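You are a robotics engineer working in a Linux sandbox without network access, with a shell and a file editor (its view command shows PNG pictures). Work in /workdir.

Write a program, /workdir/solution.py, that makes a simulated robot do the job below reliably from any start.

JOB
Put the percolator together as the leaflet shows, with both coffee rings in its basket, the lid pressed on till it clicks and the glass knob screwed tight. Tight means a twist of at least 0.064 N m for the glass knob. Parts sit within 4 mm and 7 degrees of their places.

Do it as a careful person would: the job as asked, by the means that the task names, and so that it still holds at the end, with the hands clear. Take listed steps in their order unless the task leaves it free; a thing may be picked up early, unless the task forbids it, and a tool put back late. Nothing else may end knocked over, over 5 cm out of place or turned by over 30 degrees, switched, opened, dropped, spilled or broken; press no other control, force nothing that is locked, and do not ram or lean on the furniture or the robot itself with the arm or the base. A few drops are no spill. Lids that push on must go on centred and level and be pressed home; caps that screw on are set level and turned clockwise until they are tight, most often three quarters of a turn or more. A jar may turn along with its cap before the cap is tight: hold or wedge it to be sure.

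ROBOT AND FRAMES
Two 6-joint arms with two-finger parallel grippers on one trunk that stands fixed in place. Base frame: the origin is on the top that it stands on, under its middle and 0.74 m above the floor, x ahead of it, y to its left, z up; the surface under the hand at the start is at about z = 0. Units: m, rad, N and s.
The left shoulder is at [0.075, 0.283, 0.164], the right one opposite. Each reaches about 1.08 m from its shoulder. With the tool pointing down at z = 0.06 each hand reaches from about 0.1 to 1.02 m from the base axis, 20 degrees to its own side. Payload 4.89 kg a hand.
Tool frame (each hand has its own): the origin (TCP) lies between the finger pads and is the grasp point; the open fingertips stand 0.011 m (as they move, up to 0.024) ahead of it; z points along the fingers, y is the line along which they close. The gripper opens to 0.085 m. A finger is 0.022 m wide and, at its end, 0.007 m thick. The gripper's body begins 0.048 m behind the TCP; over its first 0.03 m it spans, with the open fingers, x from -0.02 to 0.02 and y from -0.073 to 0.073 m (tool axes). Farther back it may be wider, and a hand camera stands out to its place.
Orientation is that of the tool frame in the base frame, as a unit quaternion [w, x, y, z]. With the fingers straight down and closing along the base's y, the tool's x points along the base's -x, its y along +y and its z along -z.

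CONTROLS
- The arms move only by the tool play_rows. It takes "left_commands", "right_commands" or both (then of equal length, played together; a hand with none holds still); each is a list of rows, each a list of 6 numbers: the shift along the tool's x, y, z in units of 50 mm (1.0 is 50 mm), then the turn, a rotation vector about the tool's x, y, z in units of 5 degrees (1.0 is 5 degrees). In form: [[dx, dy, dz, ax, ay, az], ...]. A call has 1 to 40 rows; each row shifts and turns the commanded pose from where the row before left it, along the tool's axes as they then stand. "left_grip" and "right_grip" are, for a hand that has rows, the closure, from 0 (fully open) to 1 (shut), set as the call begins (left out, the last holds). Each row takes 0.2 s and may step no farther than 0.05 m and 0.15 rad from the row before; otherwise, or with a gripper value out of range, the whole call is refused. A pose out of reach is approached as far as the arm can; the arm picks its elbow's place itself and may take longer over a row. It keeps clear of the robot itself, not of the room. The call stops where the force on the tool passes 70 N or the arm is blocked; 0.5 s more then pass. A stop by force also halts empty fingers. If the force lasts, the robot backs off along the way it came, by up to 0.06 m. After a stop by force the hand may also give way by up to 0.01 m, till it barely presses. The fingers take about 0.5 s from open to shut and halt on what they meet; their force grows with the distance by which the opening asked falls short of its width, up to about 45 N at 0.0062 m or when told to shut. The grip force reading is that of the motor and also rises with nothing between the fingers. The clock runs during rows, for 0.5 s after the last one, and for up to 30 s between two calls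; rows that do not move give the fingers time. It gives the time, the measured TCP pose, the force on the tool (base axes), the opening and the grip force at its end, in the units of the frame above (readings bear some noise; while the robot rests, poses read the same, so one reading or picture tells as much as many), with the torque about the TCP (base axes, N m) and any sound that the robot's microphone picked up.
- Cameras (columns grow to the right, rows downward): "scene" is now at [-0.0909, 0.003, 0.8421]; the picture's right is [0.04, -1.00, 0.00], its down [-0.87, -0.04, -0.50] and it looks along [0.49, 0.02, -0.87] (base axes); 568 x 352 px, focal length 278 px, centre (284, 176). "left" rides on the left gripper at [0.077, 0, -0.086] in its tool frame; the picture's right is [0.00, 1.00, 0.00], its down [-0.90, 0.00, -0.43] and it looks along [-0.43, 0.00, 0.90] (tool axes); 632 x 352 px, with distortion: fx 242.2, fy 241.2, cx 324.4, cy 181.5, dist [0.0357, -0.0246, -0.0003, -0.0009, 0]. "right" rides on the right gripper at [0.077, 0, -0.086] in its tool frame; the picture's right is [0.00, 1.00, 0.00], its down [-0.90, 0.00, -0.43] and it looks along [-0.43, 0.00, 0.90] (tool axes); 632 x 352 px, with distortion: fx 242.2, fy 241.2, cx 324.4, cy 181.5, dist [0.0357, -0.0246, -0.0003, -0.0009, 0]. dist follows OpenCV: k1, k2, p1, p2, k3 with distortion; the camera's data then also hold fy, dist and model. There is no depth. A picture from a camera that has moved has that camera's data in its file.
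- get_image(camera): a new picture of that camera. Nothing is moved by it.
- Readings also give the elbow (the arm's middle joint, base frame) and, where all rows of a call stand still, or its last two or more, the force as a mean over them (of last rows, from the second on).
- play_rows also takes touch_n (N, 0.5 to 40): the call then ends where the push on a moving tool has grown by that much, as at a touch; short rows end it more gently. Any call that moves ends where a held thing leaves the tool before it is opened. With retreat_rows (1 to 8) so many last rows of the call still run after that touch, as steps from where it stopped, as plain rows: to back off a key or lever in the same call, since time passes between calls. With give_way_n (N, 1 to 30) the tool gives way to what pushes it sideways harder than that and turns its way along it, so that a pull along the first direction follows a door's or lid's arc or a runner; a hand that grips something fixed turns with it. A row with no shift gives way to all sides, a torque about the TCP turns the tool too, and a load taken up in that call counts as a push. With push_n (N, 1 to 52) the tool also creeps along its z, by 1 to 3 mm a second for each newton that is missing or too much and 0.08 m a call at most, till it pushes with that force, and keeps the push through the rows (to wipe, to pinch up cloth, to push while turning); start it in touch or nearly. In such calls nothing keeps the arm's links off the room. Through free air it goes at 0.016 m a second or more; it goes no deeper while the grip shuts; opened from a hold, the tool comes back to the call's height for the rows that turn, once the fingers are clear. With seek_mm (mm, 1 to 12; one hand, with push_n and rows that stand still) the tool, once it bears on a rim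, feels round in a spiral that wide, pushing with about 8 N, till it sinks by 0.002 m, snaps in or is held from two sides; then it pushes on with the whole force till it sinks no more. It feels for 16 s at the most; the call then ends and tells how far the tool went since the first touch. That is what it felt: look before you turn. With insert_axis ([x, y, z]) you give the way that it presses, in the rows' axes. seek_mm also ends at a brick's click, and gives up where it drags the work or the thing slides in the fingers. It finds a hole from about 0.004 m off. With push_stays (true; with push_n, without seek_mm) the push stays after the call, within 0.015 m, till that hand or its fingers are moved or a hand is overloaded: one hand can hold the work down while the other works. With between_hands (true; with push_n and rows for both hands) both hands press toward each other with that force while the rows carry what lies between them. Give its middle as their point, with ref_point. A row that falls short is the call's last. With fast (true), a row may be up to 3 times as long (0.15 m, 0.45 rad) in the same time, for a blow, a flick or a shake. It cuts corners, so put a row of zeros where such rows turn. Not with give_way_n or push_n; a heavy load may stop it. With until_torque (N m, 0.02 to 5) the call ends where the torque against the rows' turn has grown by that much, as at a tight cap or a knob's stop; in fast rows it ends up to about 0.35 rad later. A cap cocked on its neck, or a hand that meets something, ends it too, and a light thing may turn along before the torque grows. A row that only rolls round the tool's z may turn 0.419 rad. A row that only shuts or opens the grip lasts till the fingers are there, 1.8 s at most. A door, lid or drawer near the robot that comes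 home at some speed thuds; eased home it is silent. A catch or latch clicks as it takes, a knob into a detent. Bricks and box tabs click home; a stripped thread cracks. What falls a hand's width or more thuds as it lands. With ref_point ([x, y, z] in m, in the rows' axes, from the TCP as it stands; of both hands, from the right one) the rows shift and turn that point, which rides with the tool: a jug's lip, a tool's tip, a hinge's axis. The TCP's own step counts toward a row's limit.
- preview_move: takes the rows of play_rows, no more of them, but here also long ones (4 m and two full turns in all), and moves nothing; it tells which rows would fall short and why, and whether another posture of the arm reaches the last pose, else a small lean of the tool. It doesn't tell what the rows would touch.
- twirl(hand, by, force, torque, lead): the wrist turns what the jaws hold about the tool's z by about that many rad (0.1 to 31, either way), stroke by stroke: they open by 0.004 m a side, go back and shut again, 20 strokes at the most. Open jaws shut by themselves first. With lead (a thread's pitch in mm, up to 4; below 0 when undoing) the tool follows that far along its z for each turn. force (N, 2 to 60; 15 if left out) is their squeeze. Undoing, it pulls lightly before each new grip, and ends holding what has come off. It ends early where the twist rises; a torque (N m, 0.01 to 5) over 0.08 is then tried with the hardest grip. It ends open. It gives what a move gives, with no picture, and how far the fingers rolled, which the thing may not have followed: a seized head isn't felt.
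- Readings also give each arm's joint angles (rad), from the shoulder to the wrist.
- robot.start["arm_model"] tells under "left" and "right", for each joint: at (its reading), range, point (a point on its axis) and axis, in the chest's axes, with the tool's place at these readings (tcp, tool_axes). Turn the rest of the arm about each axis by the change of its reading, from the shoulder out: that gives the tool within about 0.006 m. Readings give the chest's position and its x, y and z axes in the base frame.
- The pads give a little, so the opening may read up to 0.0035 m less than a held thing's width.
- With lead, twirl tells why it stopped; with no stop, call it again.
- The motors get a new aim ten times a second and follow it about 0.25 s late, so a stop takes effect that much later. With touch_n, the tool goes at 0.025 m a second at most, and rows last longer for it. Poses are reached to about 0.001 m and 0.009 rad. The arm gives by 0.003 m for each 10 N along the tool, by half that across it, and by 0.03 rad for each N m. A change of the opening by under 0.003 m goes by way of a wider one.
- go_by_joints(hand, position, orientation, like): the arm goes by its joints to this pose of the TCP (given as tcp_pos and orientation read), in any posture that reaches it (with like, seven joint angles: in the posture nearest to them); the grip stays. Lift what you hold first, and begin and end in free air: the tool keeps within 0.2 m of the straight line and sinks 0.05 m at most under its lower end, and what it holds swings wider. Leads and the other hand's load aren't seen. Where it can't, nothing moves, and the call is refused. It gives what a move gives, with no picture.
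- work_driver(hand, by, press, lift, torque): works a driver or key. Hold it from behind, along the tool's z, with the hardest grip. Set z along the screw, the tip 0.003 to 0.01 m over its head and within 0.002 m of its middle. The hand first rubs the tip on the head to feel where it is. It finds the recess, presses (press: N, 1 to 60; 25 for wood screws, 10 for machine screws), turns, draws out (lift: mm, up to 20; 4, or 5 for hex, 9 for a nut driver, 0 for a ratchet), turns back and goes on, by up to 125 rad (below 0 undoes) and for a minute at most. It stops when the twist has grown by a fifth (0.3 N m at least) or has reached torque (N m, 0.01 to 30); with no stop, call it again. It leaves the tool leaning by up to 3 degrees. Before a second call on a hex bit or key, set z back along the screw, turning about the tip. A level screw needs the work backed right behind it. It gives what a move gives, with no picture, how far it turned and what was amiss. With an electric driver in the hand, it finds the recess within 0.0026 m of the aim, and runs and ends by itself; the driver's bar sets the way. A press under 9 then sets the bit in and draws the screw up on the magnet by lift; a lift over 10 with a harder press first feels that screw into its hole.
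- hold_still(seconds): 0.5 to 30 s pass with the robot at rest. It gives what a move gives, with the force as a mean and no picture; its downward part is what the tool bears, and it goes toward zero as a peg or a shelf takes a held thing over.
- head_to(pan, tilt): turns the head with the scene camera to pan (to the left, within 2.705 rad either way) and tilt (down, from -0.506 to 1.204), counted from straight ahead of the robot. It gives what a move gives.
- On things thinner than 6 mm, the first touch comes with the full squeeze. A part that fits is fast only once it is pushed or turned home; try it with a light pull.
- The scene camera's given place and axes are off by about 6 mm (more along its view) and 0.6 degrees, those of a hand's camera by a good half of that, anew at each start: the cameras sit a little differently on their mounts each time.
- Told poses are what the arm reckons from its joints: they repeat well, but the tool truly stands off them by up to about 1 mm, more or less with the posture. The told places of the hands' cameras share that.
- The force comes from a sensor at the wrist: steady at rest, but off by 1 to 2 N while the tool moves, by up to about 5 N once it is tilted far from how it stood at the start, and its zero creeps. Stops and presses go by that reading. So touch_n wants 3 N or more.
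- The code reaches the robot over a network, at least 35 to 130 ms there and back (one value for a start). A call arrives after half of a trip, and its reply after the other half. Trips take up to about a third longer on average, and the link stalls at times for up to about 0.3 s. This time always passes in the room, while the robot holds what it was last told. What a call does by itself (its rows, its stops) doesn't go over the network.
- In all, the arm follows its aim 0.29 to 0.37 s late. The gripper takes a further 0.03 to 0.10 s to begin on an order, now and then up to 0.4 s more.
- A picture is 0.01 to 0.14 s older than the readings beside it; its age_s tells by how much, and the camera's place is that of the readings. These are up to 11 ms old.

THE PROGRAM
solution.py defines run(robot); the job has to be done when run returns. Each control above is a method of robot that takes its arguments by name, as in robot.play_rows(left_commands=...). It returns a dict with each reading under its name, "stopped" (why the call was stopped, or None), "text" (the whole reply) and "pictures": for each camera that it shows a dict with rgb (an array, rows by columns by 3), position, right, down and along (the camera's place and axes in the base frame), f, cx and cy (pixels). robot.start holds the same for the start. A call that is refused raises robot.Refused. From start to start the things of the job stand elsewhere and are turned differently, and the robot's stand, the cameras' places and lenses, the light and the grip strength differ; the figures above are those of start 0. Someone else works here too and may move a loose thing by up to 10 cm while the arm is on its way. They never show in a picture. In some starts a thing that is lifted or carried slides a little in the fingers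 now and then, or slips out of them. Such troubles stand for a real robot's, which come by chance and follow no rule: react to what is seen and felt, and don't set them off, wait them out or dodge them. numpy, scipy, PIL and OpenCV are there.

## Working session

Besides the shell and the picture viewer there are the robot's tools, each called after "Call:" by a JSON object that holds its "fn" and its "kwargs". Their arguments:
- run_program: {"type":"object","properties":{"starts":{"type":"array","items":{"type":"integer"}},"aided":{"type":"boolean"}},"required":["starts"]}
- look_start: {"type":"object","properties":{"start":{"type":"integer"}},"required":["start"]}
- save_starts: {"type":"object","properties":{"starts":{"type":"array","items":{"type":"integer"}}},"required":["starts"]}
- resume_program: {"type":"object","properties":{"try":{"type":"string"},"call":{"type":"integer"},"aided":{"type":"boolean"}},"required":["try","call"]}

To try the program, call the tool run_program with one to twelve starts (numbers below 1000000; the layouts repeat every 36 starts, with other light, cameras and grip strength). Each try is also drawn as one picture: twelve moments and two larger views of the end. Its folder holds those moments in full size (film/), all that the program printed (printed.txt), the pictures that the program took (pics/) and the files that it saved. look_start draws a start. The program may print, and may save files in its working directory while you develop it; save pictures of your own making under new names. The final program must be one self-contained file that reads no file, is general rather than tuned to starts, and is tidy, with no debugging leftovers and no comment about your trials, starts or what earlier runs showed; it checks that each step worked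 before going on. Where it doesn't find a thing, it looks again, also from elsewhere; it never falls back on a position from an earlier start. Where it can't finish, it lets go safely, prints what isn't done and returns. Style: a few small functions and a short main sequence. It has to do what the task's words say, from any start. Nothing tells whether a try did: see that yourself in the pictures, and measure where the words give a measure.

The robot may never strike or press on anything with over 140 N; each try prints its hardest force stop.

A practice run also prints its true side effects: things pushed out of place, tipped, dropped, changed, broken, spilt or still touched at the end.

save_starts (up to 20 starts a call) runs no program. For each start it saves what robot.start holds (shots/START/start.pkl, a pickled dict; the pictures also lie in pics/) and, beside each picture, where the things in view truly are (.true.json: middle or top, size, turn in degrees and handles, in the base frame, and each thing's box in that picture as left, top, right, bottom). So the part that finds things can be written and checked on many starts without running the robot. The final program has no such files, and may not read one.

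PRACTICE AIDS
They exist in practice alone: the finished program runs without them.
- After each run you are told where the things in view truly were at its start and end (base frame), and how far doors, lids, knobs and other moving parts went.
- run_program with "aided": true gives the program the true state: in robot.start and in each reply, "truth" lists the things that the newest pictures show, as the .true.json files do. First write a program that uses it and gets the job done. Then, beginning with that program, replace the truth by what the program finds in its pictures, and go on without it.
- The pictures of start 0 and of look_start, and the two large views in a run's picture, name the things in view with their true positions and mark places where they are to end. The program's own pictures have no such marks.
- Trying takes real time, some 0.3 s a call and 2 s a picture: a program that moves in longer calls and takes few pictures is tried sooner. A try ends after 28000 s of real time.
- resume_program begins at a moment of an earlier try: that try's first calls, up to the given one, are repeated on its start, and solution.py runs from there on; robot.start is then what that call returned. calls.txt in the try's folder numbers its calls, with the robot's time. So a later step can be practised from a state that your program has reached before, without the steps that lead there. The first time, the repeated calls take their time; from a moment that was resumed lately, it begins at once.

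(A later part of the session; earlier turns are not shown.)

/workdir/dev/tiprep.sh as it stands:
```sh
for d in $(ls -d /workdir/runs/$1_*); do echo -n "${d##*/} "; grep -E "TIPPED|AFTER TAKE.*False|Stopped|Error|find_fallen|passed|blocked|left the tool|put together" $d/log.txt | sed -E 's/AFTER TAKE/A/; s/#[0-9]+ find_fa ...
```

```bash
cd /workdir; sh dev/tiprep.sh 039
```

```text
039_start1 T spring 0.258 0.404 59.0, 90)|F 1.571, 2.618)|A  spring 0.278 0.48 -29.0, 0)|FNone|FNone|T knob 0.257 -0.152 169.0, 46)|F 3.142, 0.5236)|A WRONG knob 0.362 -0.399 -74.0, 46)|FNone|Stopped: the knob does not get tight. Not in place: knob|
039_start2 T spring 0.4 0.364 111.0, 90)|F 1.571, 0.2618)|Stopped: no free spot for the spring. Not in place: spring, basket, first ring, second rin|
039_start23 T spring 0.256 0.25 -88.0, 90)|F 1.571, 0)|A  spring 0.308 0.482 -74.0, 180)|FNone|FNone|T knob 0.117 -0.288 124.0, 46)|F 0.8, 4.712)|A  knob 0.368 -0.421 -155.0, 0)|FNone|OK|
039_start24 T spring 0.337 0.236 66.0, 90)|F 1.571, 2.618)|   #202 t=350.7 fit_part[spring]>fit_part[spring]>take>stand_up>stand_up>set_down>feel>mov|A  spring 0.354 0.361 79.0, 90)|F 1.571, 2.88)|A  spring None|FNone|FNone|FNone|T knob 0.047 -0.24 43.0, 46)|F 0.8, 4.451)|A  knob 0.367 -0.419 157.0, 0)|FNone|OK|
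039_start4 T spring 0.39 0.047 -20.0, 90)|F 1.571, 1.309)|A  spring 0.356 0.42 -89.0, 90)|F 1.571, 0)|A  spring 0.409 0.429 2.0, 90)|F 1.571, 0)|A  spring 0.363 0.42 180.0, 180)|FNone|T knob 0.102 -0.18 158.0, 46)|F 0.8, 2.88)|A  knob 0.367 -0.421 -14.0, 0)|FNone|OK|
039_start5 T spring 0.428 0.342 -151.0, 90)|F 1.571, 2.094)|A  spring None|FNone|T knob 0.411 -0.287 88.0, 0)|FNone|OK|
039_start9 FNone|FNone|T knob 0.347 -0.071 -136.0, 46)|F 1.571, 5.76)|A  knob 0.372 -0.42 -131.0, 47)|F 0.8, 2.618)|A  knob 0.369 -0.421 75.0, 0)|FNone|OK|
039_start96 T spring 0.368 0.206 30.0, 90)|FNone|F 1.571, 1.047)|A  spring 0.372 0.208 -150.0, 90)|F 1.571, 0.7854)|A  spring 0.372 0.208 -150.0, 90)|FNone|FNone|FNone|F 1.571, 2.094)|A  spring 0.358 0.36 -10.0, 90)|F 1.571, 1.309)|A  spring 0.198 0.48 -157.0, 180)|FNone|FNone|SLIP|T knob 0.059 -0.243 74.0, 0)|FNone|FNone|OK|
```

```bash
cd /workdir && ls dev dev/ver && wc -l dev/p_*.py
```

```text
dev:
a1.py
a2.py
a3.py
a4.py
b1.py
b2.py
b3.py
b4.py
b5.py
b6.py
b7.py
b8.py
b9.py
build.sh
chk.py
collect.py
data.py
e1.py
e10.py
e11.py
e2.py
e2e.pkl
e3.py
e4.py
e5.py
e6.py
e7.py
e8.py
e9.py
ee.py
f1.py
f2.py
f3.py
f4.py
f5.py
f6.py
f7.py
f8.py
geo.py
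inject.py
kn.py
kn2.py
lay.png
lib0.py
m0.png
m1.png
m2.png
mont.py
motion.py
mounts.pkl
moves.py
ov.py
ov.txt
ov2.py
p_head.py
p_motion.py
p_task.py
p_vision.py
proxy.py
rep.py
sd.py
sd2.py
show.py
slides.py
t1.py
t10.py
t11.py
t12.py
t13.py
t14.py
t15.py
t16.py
t17.py
t2.py
t3.py
t4.py
t5.py
t6.py
t7.py
t8.py
t84.py
t9.py
tip.py
tip2.py
tiprep.sh
tr.py
v.png
v0.py
v2.png
ver
vt.py

dev/ver:
v022.py
v025dev.py
v026dev.py
v028dev.py
v030dev.py
v031dev.py
v032dev.py
v033final.py
v037tip.py
v038tip.py
  110 dev/p_head.py
  203 dev/p_motion.py
  386 dev/p_task.py
  244 dev/p_vision.py
  943 total
```

```bash
cd /workdir && cat dev/p_head.py dev/p_motion.py
```

```text
"""Puts the percolator together: stem, spring, basket, two coffee rings, spreader, lid, knob."""
import re
from dataclasses import dataclass, replace
from itertools import product

import cv2
import numpy as np
from scipy.optimize import least_squares
from scipy.spatial.transform import Rotation


@dataclass(frozen=True)
class Shape:
    """What the cameras see of a round thing: circles (radius, height), its colour and how far in from the edge that shows."""
    colour: str
    inset: float
    outline: tuple
    holes: tuple = ()


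@dataclass(frozen=True)
class Part:
    """Sizes of a part in m. Mouth, release and seat count from the table, other heights from the part's foot."""
    name: str
    radius: float
    height: float
    shape: Shape
    grasp: float = 0.0     # height of the TCP when it holds the part
    width: float = 0.0     # what the fingers close on
    gap: float = 0.0       # opening of the fingers on the way to it
    mouth: float = 0.0     # where its foot first meets the work
    release: float = 0.0   # where its foot is when the fingers let go
    seat: float = 0.0      # where its foot ends up


POT = Part('pot', 0.0625, 0.190, Shape('blue', 0.002, ((0.0505, 0.160),)))
STEM = Part('stem', 0.040, 0.168, Shape('white', 0.008, ((0.0396, 0.004),)),
            0.160, 0.0066, 0.040, 0.162, 0.004, 0.004)
SPRING = Part('spring', 0.0068, 0.020, Shape('black', 0.003, ((0.0063, 0.001), (0.0063, 0.019))),
              0.033, 0.0137, 0.034, 0.172, 0.112, 0.068)
BASKET = Part('basket', 0.0395, 0.054, Shape('white', 0.002, ((0.040, 0.052),), ((0.0045, 0.052),)),
              0.060, 0.0133, 0.030, 0.172, 0.088, 0.088)
RING = Part('first ring', 0.029, 0.022, Shape('white', 0.008, ((0.0296, 0.019),), ((0.009, 0.021),)),
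            0.031, 0.0590, 0.076, 0.172, 0.134, 0.092)
SECOND_RING = replace(RING, name='second ring', seat=0.114)
SPREADER = Part('spreader', 0.040, 0.022, Shape('white', 0.008, ((0.0413, 0.0088),), ((0.0045, 0.022),)),
                0.035, 0.0175, 0.038, 0.166, 0.136, 0.136)
LID = Part('lid', 0.0515, 0.038, Shape('blue', 0.010, ((0.0526, 0.0108),), ((0.011, 0.038),)),
           0.051, 0.0398, 0.060, 0.162, 0.153, 0.152)
KNOB = Part('knob', 0.016, 0.033, Shape('white', 0.008, ((0.0163, 0.010), (0.0145, 0.026))),
            0.0385, 0.0320, 0.056, 0.190, 0.1877, 0.183)
LEAFLET_ORDER = (STEM, SPRING, BASKET, RING, SECOND_RING, SPREADER, LID, KNOB)

STEM_TIP = Shape('bright', 0.002, ((0.0033, 0.172),))
BASKET_RIM = Shape('bright', 0.002, ((0.040, 0.142),))
SHOWS_ON_TOP = {STEM: STEM_TIP, SPRING: STEM_TIP, BASKET: BASKET_RIM, RING: BASKET_RIM, SECOND_RING: BASKET_RIM,
                SPREADER: Shape('bright', 0.008, ((0.0413, 0.1448),)),
                LID: Shape('blue', 0.010, ((0.0526, 0.1628),), ((0.011, 0.190),)),
                KNOB: Shape('bright', 0.008, ((0.0163, 0.194), (0.0145, 0.210)))}

# The parts that tip over easily: their convex pieces as circles (radius, height over the middle), and the tilts they can rest at.
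PROFILES = {SPRING: [((0.0066, -0.010), (0.0066, 0.010))],
            KNOB: [((0.010, -0.0155), (0.010, 0.0)), ((0.016, -0.009), (0.016, 0.007), (0.0138, 0.013), (0.0085, 0.016))]}
TILTS = {SPRING: (np.pi / 2,), KNOB: (0.8, np.pi / 2, np.pi)}

UP = np.array([0.0, 0.0, 1.0])
STILL = [0.0] * 6
FULL_OPENING = 0.085
CAMERA_AT = np.array([0.077, 0.0, -0.086])
CAMERA_AXES = np.array([[0.0, 1.0, 0.0], [-0.90296, 0.0, -0.42972], [-0.42972, 0.0, 0.90296]])
TRUNK = (np.zeros(2), 0.06, 1.0)
CRUISE = 0.285           # what hangs lowest passes over the leaflet at this height
HOVER = 0.22             # and over the pot at this one
UPRIGHT_REACH = 0.255    # nearer to its base an arm reaches the table only with the hand leaning
SLIDE = 0.013            # allowance for a part that slides along the fingers
LOOK_PAST = 0.06         # the TCP stands this far past a thing's axis to put the camera over it


class Trouble(Exception):
    """A step that could not be done."""


def at(xy, z):
    return np.array([xy[0], xy[1], z])


def heading(angle):
    return np.array([np.cos(angle), np.sin(angle)])


def wrapped(angle):
    return (angle + np.pi) % (2 * np.pi) - np.pi


def distance(a, b):
    return float(np.hypot(a[0] - b[0], a[1] - b[1]))


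def circle(count=90):
    angles = np.linspace(0, 2 * np.pi, count, endpoint=False)
    return np.stack([np.cos(angles), np.sin(angles), 0 * angles], 1)


def facing(yaw, lean=0.0):
    """Tool axes for fingers down and the camera behind them; lean swings the wrist forward."""
    return Rotation.from_euler('yz', [lean, yaw]).as_matrix() @ np.diag([-1.0, 1.0, -1.0])


def turn_between(a, b):
    return Rotation.from_matrix(a.T @ b).as_rotvec()


# ---------------------------------------------------------------- moving

class Arm:
    """One arm, moved by poses (position, axes) in the base frame."""

    def __init__(self, robot, side):
        self.robot, self.side, self.reading = robot, side, robot.start
        self.sign = 1 if side == 'left' else -1
        self.base = np.array(robot.start['arm_model'][side]['point'][0][:2])
        self.aim, self.mount, self.heard = self.pose(), np.zeros(6), ''
        self.load, self.width = None, 0.0

    def read(self, name):
        return self.reading[f'{self.side}_{name}']

    def pose(self):
        return np.array(self.read('tcp_pos')), Rotation.from_quat(np.roll(self.read('orientation'), -1)).as_matrix()

    def polar(self, xy):
        d = np.array(xy[:2]) - self.base
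        return np.arctan2(d[1], d[0]), np.hypot(*d)

    def middle_yaw(self, xy):
        """The yaw at which the wrist is in the middle of its range over that place."""
        angle, r = self.polar(xy)
        return angle + self.sign * np.arcsin(0.133 / max(r, UPRIGHT_REACH))

    def yaw(self):
        joints, y = self.read('joint angles'), self.aim[1][:, 1]
        rough = self.sign * (joints[6] - joints[0])
        return rough + wrapped(np.arctan2(-y[0], y[1]) - rough)

    def lean(self):
        return np.arctan2(self.aim[1][2, 0], -self.aim[1][2, 2])

    def look(self):
        return View(self.robot.get_image(camera=self.side)['pictures'][self.side], self.pose(), self.mount)

    def steps(self, poses, step, turn_step=0.14):
        """The way from the aim through the poses, in short steps."""
        way = [self.aim]
        for goal, goal_axes in poses:
            p, axes = way[-1]
            turn = turn_between(axes, goal_axes)
            n = int(max(np.linalg.norm(goal - p) / step, np.linalg.norm(turn) / turn_step)) + 1
            way += [(p + (goal - p) * t, axes @ Rotation.from_rotvec(turn * t).as_matrix()) for t in np.arange(1, n + 1) / n]
        return way

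    def rows(self, poses, *sizes):
        way = self.steps(poses, *sizes)
        return [np.append(axes.T @ (q - p) / 0.05, np.degrees(turn_between(axes, then)) / 5).tolist()
                for (p, axes), (q, then) in zip(way, way[1:])]

    def play(self, rows, **options):
        self.reading = self.robot.play_rows(**{f'{self.side}_commands': rows}, **options)
        self.heard += ' '.join(re.findall('heard.*', self.reading['text']))
        if self.load and 'left the tool' in (self.reading['stopped'] or ''):
            print(f'The {self.load.name} slipped out of the {self.side} hand.')
        return self.reading['stopped']

    def reaches(self, poses):
        reply = self.robot.preview_move(**{f'{self.side}_commands': self.rows(poses, 0.5, 1.5)})
        return 'fall short' not in reply['text']

    def follow(self, poses, step=0.04, **options):
        """Goes through the poses; tells whether it arrived."""
        rows = self.rows(poses, step) + [STILL]
        stopped = any(self.play(rows[i:i + 40], **options) for i in range(0, len(rows), 40))
        (p, axes), (goal, goal_axes) = self.pose(), poses[-1]
        aligned, off = np.linalg.norm(turn_between(axes, goal_axes)) < 0.025, np.linalg.norm(p - goal)
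        self.aim = (p if stopped or off > 0.002 else goal, goal_axes if aligned else axes)
        return not stopped and aligned and off < 0.007

    def move(self, p, axes=None, **options):
        return self.follow([(np.array(p, float), self.aim[1] if axes is None else axes)], **options)

    def feel(self, p):
        """Moves slowly; tells whether it met something before p."""
        return not self.move(p, step=0.005, touch_n=4)

    def line_up(self, p, axes):
        """Comes to p along the fingers in short steps, correcting what the joints leave off."""
        for back in (0.009, 0.006, 0.003, 0.0):
            goal = p - back * axes[:, 2]
            self.move(goal, axes)
            q, now = self.pose()
            if back:
                self.aim = (goal + 0.7 * (q - goal), axes @ Rotation.from_rotvec(0.4 * turn_between(axes, now)).as_matrix())

    def grip(self, opening):
        self.play([STILL], **{f'{self.side}_grip': float(np.clip(1 - opening / FULL_OPENING, 0, 1))})
        return self.read('opening')

    def holds(self):
        return self.load is not None and abs(self.read('opening') - self.width) < 0.004 and self.read('grasp_force') > 5

    def cruise(self):
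        return CRUISE + (self.load.grasp if self.load else 0.03)

    def route(self, p, yaw, lean=0.0, height=None):
        """Up, round the arm's own base and clear of the trunk, then down to p."""
        (start, axes), height = self.aim, height or self.cruise()
        first = np.array([*self.polar(start), max(start[2], height), self.yaw(), self.lean()])
        last = np.array([*self.polar(p), max(p[2], height), yaw, lean])
        if height > HOVER:
            first[1], last[1] = max(first[1], UPRIGHT_REACH), max(last[1], UPRIGHT_REACH)
        poses = [(at(self.base + first[1] * heading(first[0]), first[2]), axes)]
        for t in np.linspace(0, 1, 7)[1:]:
            angle, r, z, *turn = first + t * (last - first)
            xy = self.base + r * heading(angle)
            xy *= max(1.0, min(0.16, np.hypot(*p[:2])) / np.hypot(*xy))
            poses.append((at(xy, z), facing(*turn)))
        return poses + [(np.array(p, float), facing(yaw, lean))]

    def travel(self, p, yaw, lean=0.0, height=None):
        *way, last = self.route(p, yaw, lean, height)
        return self.follow(way) and self.follow([last], step=0.025)

    def park(self):
        spot = at(self.base + 0.42 * heading(self.sign * -0.15), self.cruise() + 0.045)
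        if np.linalg.norm(self.aim[0] - spot) > 0.01:
            self.follow(self.route(spot, self.middle_yaw(spot)))
        if np.linalg.norm(self.aim[0] - spot) > 0.05:
            raise Trouble(f'the {self.side} arm cannot get out of the way')


def tool_spheres(opening):
    """Balls (x, y, z, radius in the tool frame) that cover the hand and its camera."""
    half = opening / 2
    side = [(0, half + 0.006, 0.012, 0.012), (0, half + 0.007, -0.008, 0.014),
            (0, half / 2 + 0.028, -0.032, 0.02), (0, 0.055, -0.062, 0.022)]
    body = [(0, 0, -0.09, 0.045), (0, 0, -0.15, 0.045), (0, 0, -0.21, 0.06), (0.077, 0, -0.098, 0.034)]
    return np.array(side + [(x, -y, z, r) for x, y, z, r in side] + body)


def gaps(points, obstacles):
    """Distance of each point from the nearest of the upright cylinders (xy, radius, height)."""
    xy, radius, height = map(np.array, zip(*obstacles))
    beside, above = np.linalg.norm(points[:, None, :2] - xy, axis=2) - radius, points[:, 2:] - height
    return np.hypot(np.maximum(beside, 0), np.maximum(above, 0)).min(1)


def clearance(p, axes, opening, obstacles):
    """Least gap round the hand at that pose."""
    balls = tool_spheres(opening)
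    return float(np.min(gaps(p + balls[:, :3] @ axes.T, obstacles) - balls[:, 3]))


def grasp_pose(part, xy, axes):
    """TCP position at which the fingertips are as deep on the part as in an upright grasp."""
    return at(xy, part.grasp - 0.022) - 0.022 * axes[:, 2]


def hand_room(part, xy, axes, obstacles):
    """Least gap round the hand on its last stretch to the part."""
    return min(clearance(grasp_pose(part, xy, axes) - back * axes[:, 2], axes, part.gap, obstacles) for back in (0, 0.06, 0.12))


def wrist_is_clear(arm, p, axes, obstacles):
    """Whether the end of the forearm, low and far out when the hand lies nearly level, keeps over the table and off tall things."""
    joint = p + axes @ (0.1, arm.sign * 0.133, -0.25)
    return arm.polar(joint)[1] < 0.57 and gaps(joint[None], obstacles)[0] > 0.11


def reaches_part(arm, part, xy, yaw, lean):
    axes = facing(yaw, lean)
    p = grasp_pose(part, xy, axes)
    return arm.reaches(arm.route(p - 0.18 * axes[:, 2], yaw, lean) + [(p - 0.006 * UP, axes)])


def plan_grasp(arm, part, xy, obstacles, tried):
    """Yaw and lean that the arm reaches, with room round the hand. Near its base or a tall thing the hand has to lean."""
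    angle, r = arm.polar(xy)
    middle = arm.middle_yaw(xy)
    yaws = middle + np.arange(-2.6, 2.7, 0.2)
    upright = [(yaw, 0.0) for yaw in yaws if r > UPRIGHT_REACH - 0.05]
    leaning = product(angle + np.array([0, -0.35, 0.35]), (0.25, 0.42, 0.58, 0.72)) if r < UPRIGHT_REACH else product(yaws, (-0.4, 0.4))

    def cost(choice):
        yaw, lean = choice
        tight = max(0.025 - hand_room(part, xy, facing(yaw, lean), obstacles), 0)
        awkward = abs(lean) + abs(yaw - angle) if lean else 0.2 * abs(yaw - middle)
        return 100 * tight + awkward + sum(max(1 - abs(yaw - t), 0) for t in tried)

    for choices, least_room, count in ((upright, 0.0, 5), (leaning, -0.008, 12)):
        roomy = [choice for choice in choices if hand_room(part, xy, facing(*choice), obstacles) > least_room]
        for choice in sorted(roomy, key=cost)[:count]:
            if reaches_part(arm, part, xy, *choice):
                return choice
    return None


def carry_height(arm, p, yaw, lean, obstacles, lifts):
    """The height of the TCP for the first of the lifts with which the hand and its load pass all things on the way to p."""
    part = arm.load
    foot = part.radius * circle(12) - part.grasp * UP
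    for height in part.grasp + np.array(lifts):
        way = [pose for pose in arm.steps(arm.route(p, yaw, lean, height), 0.02) if distance(pose[0], arm.aim[0]) > 0.005]
        if all(clearance(q, axes, part.gap, obstacles) > 0.015 and gaps(q + foot, obstacles).min() > 0.018 for q, axes in way):
            return height
    return arm.cruise()
```

```bash
cd /workdir && cat dev/p_vision.py
```

```text
# ---------------------------------------------------------------- seeing

def ramp(value, low, high):
    return np.clip((value - low) / (high - low), 0, 1)


def sample(image, pixels):
    return cv2.remap(image, pixels.astype(np.float32), None, cv2.INTER_LINEAR, borderValue=np.nan)


class View:
    """A picture from a hand's camera, split by the parts' colours: where each shows, and a picture that falls off at its edges."""

    def __init__(self, lens, tool_pose, mount):
        self.lens, self.tool_pose, self.mount = lens, tool_pose, mount
        red, green, blue = np.moveaxis(cv2.GaussianBlur(lens['rgb'].astype(np.float32), (0, 0), 0.7), 2, 0) + 8
        tint, light = np.log(blue / red), np.log(red * green * blue) / 3
        table = self.on_table()
        lit = table & (light > np.percentile(light[table], 40))
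        wood = lit & (tint < np.percentile(tint[lit], 10) + 0.3)
        tint, light, wood_ratio = tint - np.median(tint[wood]), light - np.median(light[wood]), np.median((blue / red)[wood])
        self.edges = dict(white=blue - wood_ratio * red, blue=(blue - red) / 2, black=-red / 2, bright=red)
        self.colours = dict(wood=ramp(tint, 0.7, 0.45) * ramp(light, -1.3, -0.9),
                            white=ramp(tint - 0.4 * np.minimum(light, 0), 0.1, 0.3) * ramp(tint, 1.2, 1.0) * ramp(light, -0.9, -0.5),
                            blue=ramp(tint, 0.8, 1.1), bright=ramp(light, -2.0, -1.0),
                            black=ramp(light - cv2.GaussianBlur(light, (0, 0), 12), -0.1, -0.4))

    def pose(self):
        """Where the camera is and its right, down and along, with the calibrated error of its mount."""
        tcp, tool = self.tool_pose
        axes = CAMERA_AXES @ tool.T
        return tcp + tool @ CAMERA_AT + self.mount[:3] @ axes, Rotation.from_rotvec(self.mount[3:]).as_matrix() @ axes

    def on_table(self):
        """The pixels that look toward the part of the table where the things stand."""
        lens, (eye, axes) = self.lens, self.pose()
        rows, columns = np.indices(lens['rgb'].shape[:2])
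        rays = np.dstack([columns - lens['cx'], rows - lens['cy'], 0 * rows + lens['f']]) @ axes
        x, y, _ = np.moveaxis(eye - rays * eye[2] / np.minimum(rays[..., 2:], -1), 2, 0)
        return (abs(x - 0.3) < 0.35) & (abs(y) < 0.58)

    def project(self, points):
        lens, (eye, axes) = self.lens, self.pose()
        x, y, depth = np.moveaxis((points - eye) @ axes.T, -1, 0)
        x, y = np.clip([x, y] / np.maximum(depth, 1e-3), -1.6, 1.6)
        (k1, k2, p1, p2, k3), s = lens['dist'], x * x + y * y
        grow = 1 + s * (k1 + s * (k2 + s * k3)) + 2 * (p1 * y + p2 * x)
        return np.stack([lens['f'] * (x * grow + p2 * s) + lens['cx'], lens['fy'] * (y * grow + p1 * s) + lens['cy']], -1)


def grid(low, high, step):
    return np.stack(np.meshgrid(np.arange(low[0], high[0], step), np.arange(low[1], high[1], step), [0.0]), -1)[:, :, 0]


def likeness(view, shape, places):
    """For each place of a grid, how well (0 to 1) the picture shows that shape standing there."""
    step, (radius, z) = places[0, 1, 0] - places[0, 0, 0], np.mean(shape.outline, 0)
    pixels = view.project(places + z * UP)
    reach = int((radius + 0.012) / step) + 1
    dy, dx = np.mgrid[-reach:reach + 1, -reach:reach + 1] * step
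    r = np.hypot(dx, dy) + 1e-9

    def mean(image, ring_radius, factor=1.0):
        ring = np.exp(-((r - ring_radius) / 0.0015) ** 2)
        return cv2.filter2D(np.nan_to_num(image), -1, np.float32(ring * factor / ring.sum()), borderType=cv2.BORDER_CONSTANT)

    gy, gx = np.gradient(sample(view.edges[shape.colour], pixels), np.float32(1000 * step))
    gx, gy = np.array([gx, gy]) * np.hypot(gx, gy) / (gx * gx + gy * gy + 6)
    inner, edge, outer = (-mean(gx, at_r, dx / r) - mean(gy, at_r, dy / r) for at_r in (radius - 0.006, radius, radius + 0.006))
    score = ramp(edge - 0.25 * (np.maximum(inner, 0) + np.maximum(outer, 0)), 0, 1)
    score *= ramp(mean(sample(view.colours[shape.colour], pixels), radius - shape.inset), 0.1, 0.7)
    if z < 0.06:
        score *= ramp(mean(sample(view.colours['wood'], pixels), radius + 0.009), 0.3, 0.8)
    return score


def sight(view, shape, xy, reach):
    """The best likeness within reach of xy, and its place."""
    half = reach + shape.outline[0][0] + 0.015
    places = grid(xy - half, xy + half, 0.0015)
    score = likeness(view, shape, places) * (room(places, [(xy, reach, 0)]) < 0)
    return score.max(), places.reshape(-1, 3)[score.argmax(), :2]


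def shows(view, shape, xy, least):
    return sight(view, shape, xy, 0.0055)[0] > least


def outline(view, shape, xy):
    """Points of the shape's silhouette and holes, counted from its foot, and their directions off the material."""
    out, circles, eye = circle(), np.array(shape.outline), view.pose()[0]
    spread = (out[:, :2] @ (xy - eye[:2]) + circles[:, :1]) / (eye[2] - circles[:, 1:])
    r, z = np.concatenate([circles[spread.argmax(0)]] + [np.tile(hole, (len(out), 1)) for hole in shape.holes]).T
    return r[:, None] * np.tile(out, (1 + len(shape.holes), 1)) + z[:, None] * UP, np.concatenate([out] + [-out] * len(shape.holes))


def trace(view, shape, points, out, band):
    """The edge pixels within band of where the points should show, the edges' normals and their weights."""
    pixels = view.project(points)
    along = view.project(points + 1e-3 * np.cross(UP, out)) - pixels
    normals = along[:, ::-1] * [-1, 1] / (np.linalg.norm(along, axis=1, keepdims=True) + 1e-9)
    steps = np.arange(-band - 0.75, band + 0.76, 0.25)
    strip = sample(view.edges[shape.colour], pixels[:, None] + steps[:, None] * normals[:, None])
    slope = np.maximum(np.nan_to_num(strip[:, :-4] - strip[:, 4:]), 0)
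    best, peak = slope.argmax(1), slope.max(1)
    crest = np.maximum(slope - 0.8 * peak[:, None], 0) * (abs(np.arange(slope.shape[1]) - best[:, None]) <= 4) + 1e-9
    clear = (best > 0) & (best < slope.shape[1] - 1) & np.isfinite(strip).all(1)
    return pixels + (crest @ steps[2:-2] / crest.sum(1))[:, None] * normals, normals, clear * peak / (peak + 4)


def measure(views, shape, places, mount=None):
    """Fits the shape's outline to the pictures, from a rough place for each, and with it the mount if that is given.

    Returns the share of the outline that the worst picture bears out, and the place."""
    slack = np.array([0.001] + ([] if mount is None else [0.01] * 3 + [0.02] * 3))
    guess = np.concatenate([np.mean(places, 0), 0 * slack])
    for band in (3, 2, 2):
        outlines = [outline(view, shape, xy) for view, xy in zip(views, places)]
        traces = [trace(view, shape, at(xy, 0) + points, out, band) for view, xy, (points, out) in zip(views, places, outlines)]

        def misses(guess):
            if mount is not None:
                mount[:] = guess[3:]
            return [((view.project(at(guess, 0) + points + guess[2] * out) - pixels) * normals).sum(1)
                    for view, (points, out), (pixels, normals, _) in zip(views, outlines, traces)]

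        weights = np.array([weight for *_, weight in traces])
        guess = least_squares(lambda g: np.append(weights * misses(g), g[2:] / slack), guess,
                              loss='soft_l1', f_scale=0.3, x_scale=0.001).x
        places, borne_out = [guess[:2]] * len(views), weights * (np.abs(misses(guess)) < 1)
    return borne_out[:, :len(circle())].mean(1).min(), places[0]


def pinpoint(view, shape, xy, reach=0.025, least=0.2):
    """The exact place of the shape if the picture shows it within reach of xy, else None."""
    score, peak = sight(view, shape, xy, reach)
    return max((measure([view], shape, [start]) for start in (peak, xy)), key=lambda fit: fit[0])[1] if score > least else None


def silhouette(view, pieces, corner, size, step):
    """The patch of table that convex pieces, given as points, hide from the camera, divided by the length of its edge."""
    eye, mask = view.pose()[0], np.zeros((size, size), np.float32)
    for points in pieces:
        hidden = eye + (points - eye) * eye[2] / (eye[2] - points[:, 2:])
        cv2.fillConvexPoly(mask, cv2.convexHull(np.int32((hidden[:, :2] - corner) / step + 0.5)), 1)
    mask = cv2.GaussianBlur(mask, (0, 0), 1)
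    return mask / (np.hypot(*np.gradient(mask)).sum() + 1)


def find_fallen(views, part, xy):
    """The middle of a part that has fallen over near xy, its tilt and the angle in which its foot points; None if it stands."""
    step, size, reach, inflows = 0.0003, 300, 0.012, []
    corner, far_corner = xy - size * step / 2, xy + size * step / 2
    for view in views:
        gy, gx = np.gradient(sample(view.edges[part.shape.colour], view.project(grid(corner - reach, far_corner + reach, step))))
        gx, gy = np.nan_to_num([gx, gy] / np.sqrt(gx * gx + gy * gy + 4))
        inflows.append(-np.gradient(gx, axis=1) - np.gradient(gy, axis=0))

    def fit(tilt, foot):
        turn = Rotation.from_euler('yz', [-tilt, foot])
        pieces = [turn.apply(np.concatenate([r * circle() + z * UP for r, z in piece])) for piece in PROFILES[part]]
        middle = at(xy, -np.concatenate(pieces)[:, 2].min())
        scores = [cv2.matchTemplate(inflow, silhouette(view, [middle + piece for piece in pieces], corner, size, step), cv2.TM_CCORR)
                  for view, inflow in zip(views, inflows)]
        _, score, _, cell = cv2.minMaxLoc(np.mean(scores, 0))
        return score, xy - reach + step * np.array(cell), tilt, foot

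    score, *pose = max((fit(*way) for way in product(TILTS[part], np.radians(np.arange(0, 360, 15)))), key=lambda fit: fit[0])
    return pose if score > max(0.4, fit(0, 0)[0] + 0.01) else None


def has_rod(views, xy):
    """Whether a thin rod stands on that place."""
    contrasts = []
    for view in views:
        across = np.cross(UP, at(xy, 0) - view.pose()[0])
        points = at(xy, 0) + np.linspace(0.035, 0.15, 24)[:, None, None] * UP
        strip = sample(view.edges['bright'], view.project(points + np.linspace(-0.009, 0.009, 19)[:, None] * across / np.linalg.norm(across)))
        sides = strip[:, :-12] + strip[:, 12:]
        contrasts.append(np.median(np.nan_to_num(abs(2 * strip[:, 6:-6] / sides - 1)), 0).max())
    return np.median(contrasts) > 0.06


def find_leaflet(views):
    """The standing leaflet as upright cylinders (xy, radius, height), from the edges of the side that faces the robot."""
    def side(y, rise, forward=0.0):
        return np.stack(np.broadcast_arrays(0.0965 * (rise - 1) - forward, y, 0.265 * rise), -1)

    along, rise = np.linspace(-0.2, 0.2, 9), np.linspace(0.1, 0.7, 4)
    inside = np.concatenate([side(along, 0.04), side(-0.2, rise), side(0.2, rise)])
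    outside = np.concatenate([side(along, 0.0, 0.012), side(-0.222, rise), side(0.222, rise)])
    places, fits = grid((0.45, -0.3), (0.8, 0.3), 0.01).reshape(-1, 1, 3), []
    for yaw in np.radians(np.arange(-30, 31, 3)):
        turn = Rotation.from_euler('z', yaw)
        score = 0
        for view in views:
            paper, beside = (sample(view.colours['white'], view.project(places + turn.apply(p))) for p in (inside, outside))
            score += np.nan_to_num(paper - beside).mean(1)
        fits.append((score.max(), turn, places[score.argmax(), 0]))
    _, turn, middle = max(fits, key=lambda fit: fit[0])
    return [((middle + turn.apply([x, y, 0]))[:2], 0.02, 0.265 * min(1.0, (0.1165 - abs(x)) / 0.0965))
            for x in np.linspace(-0.08, 0.08, 5) for y in np.linspace(-0.195, 0.195, 17)]


def find_handle(views, pot):
    """The pot's handle and spout as upright cylinders, from where the handle's thin black bar shows."""
    out = circle(120)
    bar = at(pot, 0) + 0.1 * out[:, None] + np.linspace(0.08, 0.14, 7)[:, None] * UP
    dark = np.mean([np.nan_to_num(sample(view.colours['black'], view.project(bar))) for view in views], (0, 2))
    way = out[np.argmax(4 * dark - np.roll(dark, 4) - np.roll(dark, -4)), :2]
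    return [(pot + 0.085 * way, 0.033, 0.16), (pot - 0.06 * way, 0.025, 0.16)]


def room(xy, obstacles):
    """Distance of places on the table from the nearest of the cylinders."""
    return np.min([np.linalg.norm(xy[..., :2] - centre, axis=-1) - radius for centre, radius, _ in obstacles], 0)


def locate(views, wanted, obstacles, doubts):
    """Where the wanted parts stand, as far as the pictures agree; the clearest claims its place first."""
    places = grid((-0.14, -0.68), (0.76, 0.68), 0.0025)
    free, found = room(places, obstacles) > 0, {}
    each = {shape: np.array([cv2.dilate(likeness(view, shape, places), np.ones((3, 3))) for view in views])
            for shape in {part.shape for part in wanted}}
    scores = {shape: np.sort(each[shape], 0)[-3:].mean(0) for shape in each}
    for shape, xy in doubts:
        if shape in scores:
            scores[shape][room(places, [(xy, 0.015, 0)]) < 0] *= 0.6
    while len(found) < len(wanted):
        part = max((part for part in wanted if part not in found), key=lambda part: (scores[part.shape] * free).max())
        score = scores[part.shape] * free
        cell = np.unravel_index(score.argmax(), score.shape)
        if score[cell] < 0.25:
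            break
        best = [view for view, its in zip(views, each[part.shape]) if its[cell] > 0.6 * score[cell]]
        _, xy = measure(best, part.shape, [sight(view, part.shape, places[cell][:2], 0.01)[1] for view in best])
        away = room(places, [(places[cell][:2], part.radius + 0.025, 0)]) > 0
        if part in (STEM, SPREADER) and has_rod(best, xy) != (part is STEM):
            scores[part.shape] *= away
        else:
            found[part], free = xy, free & away
    return found
```

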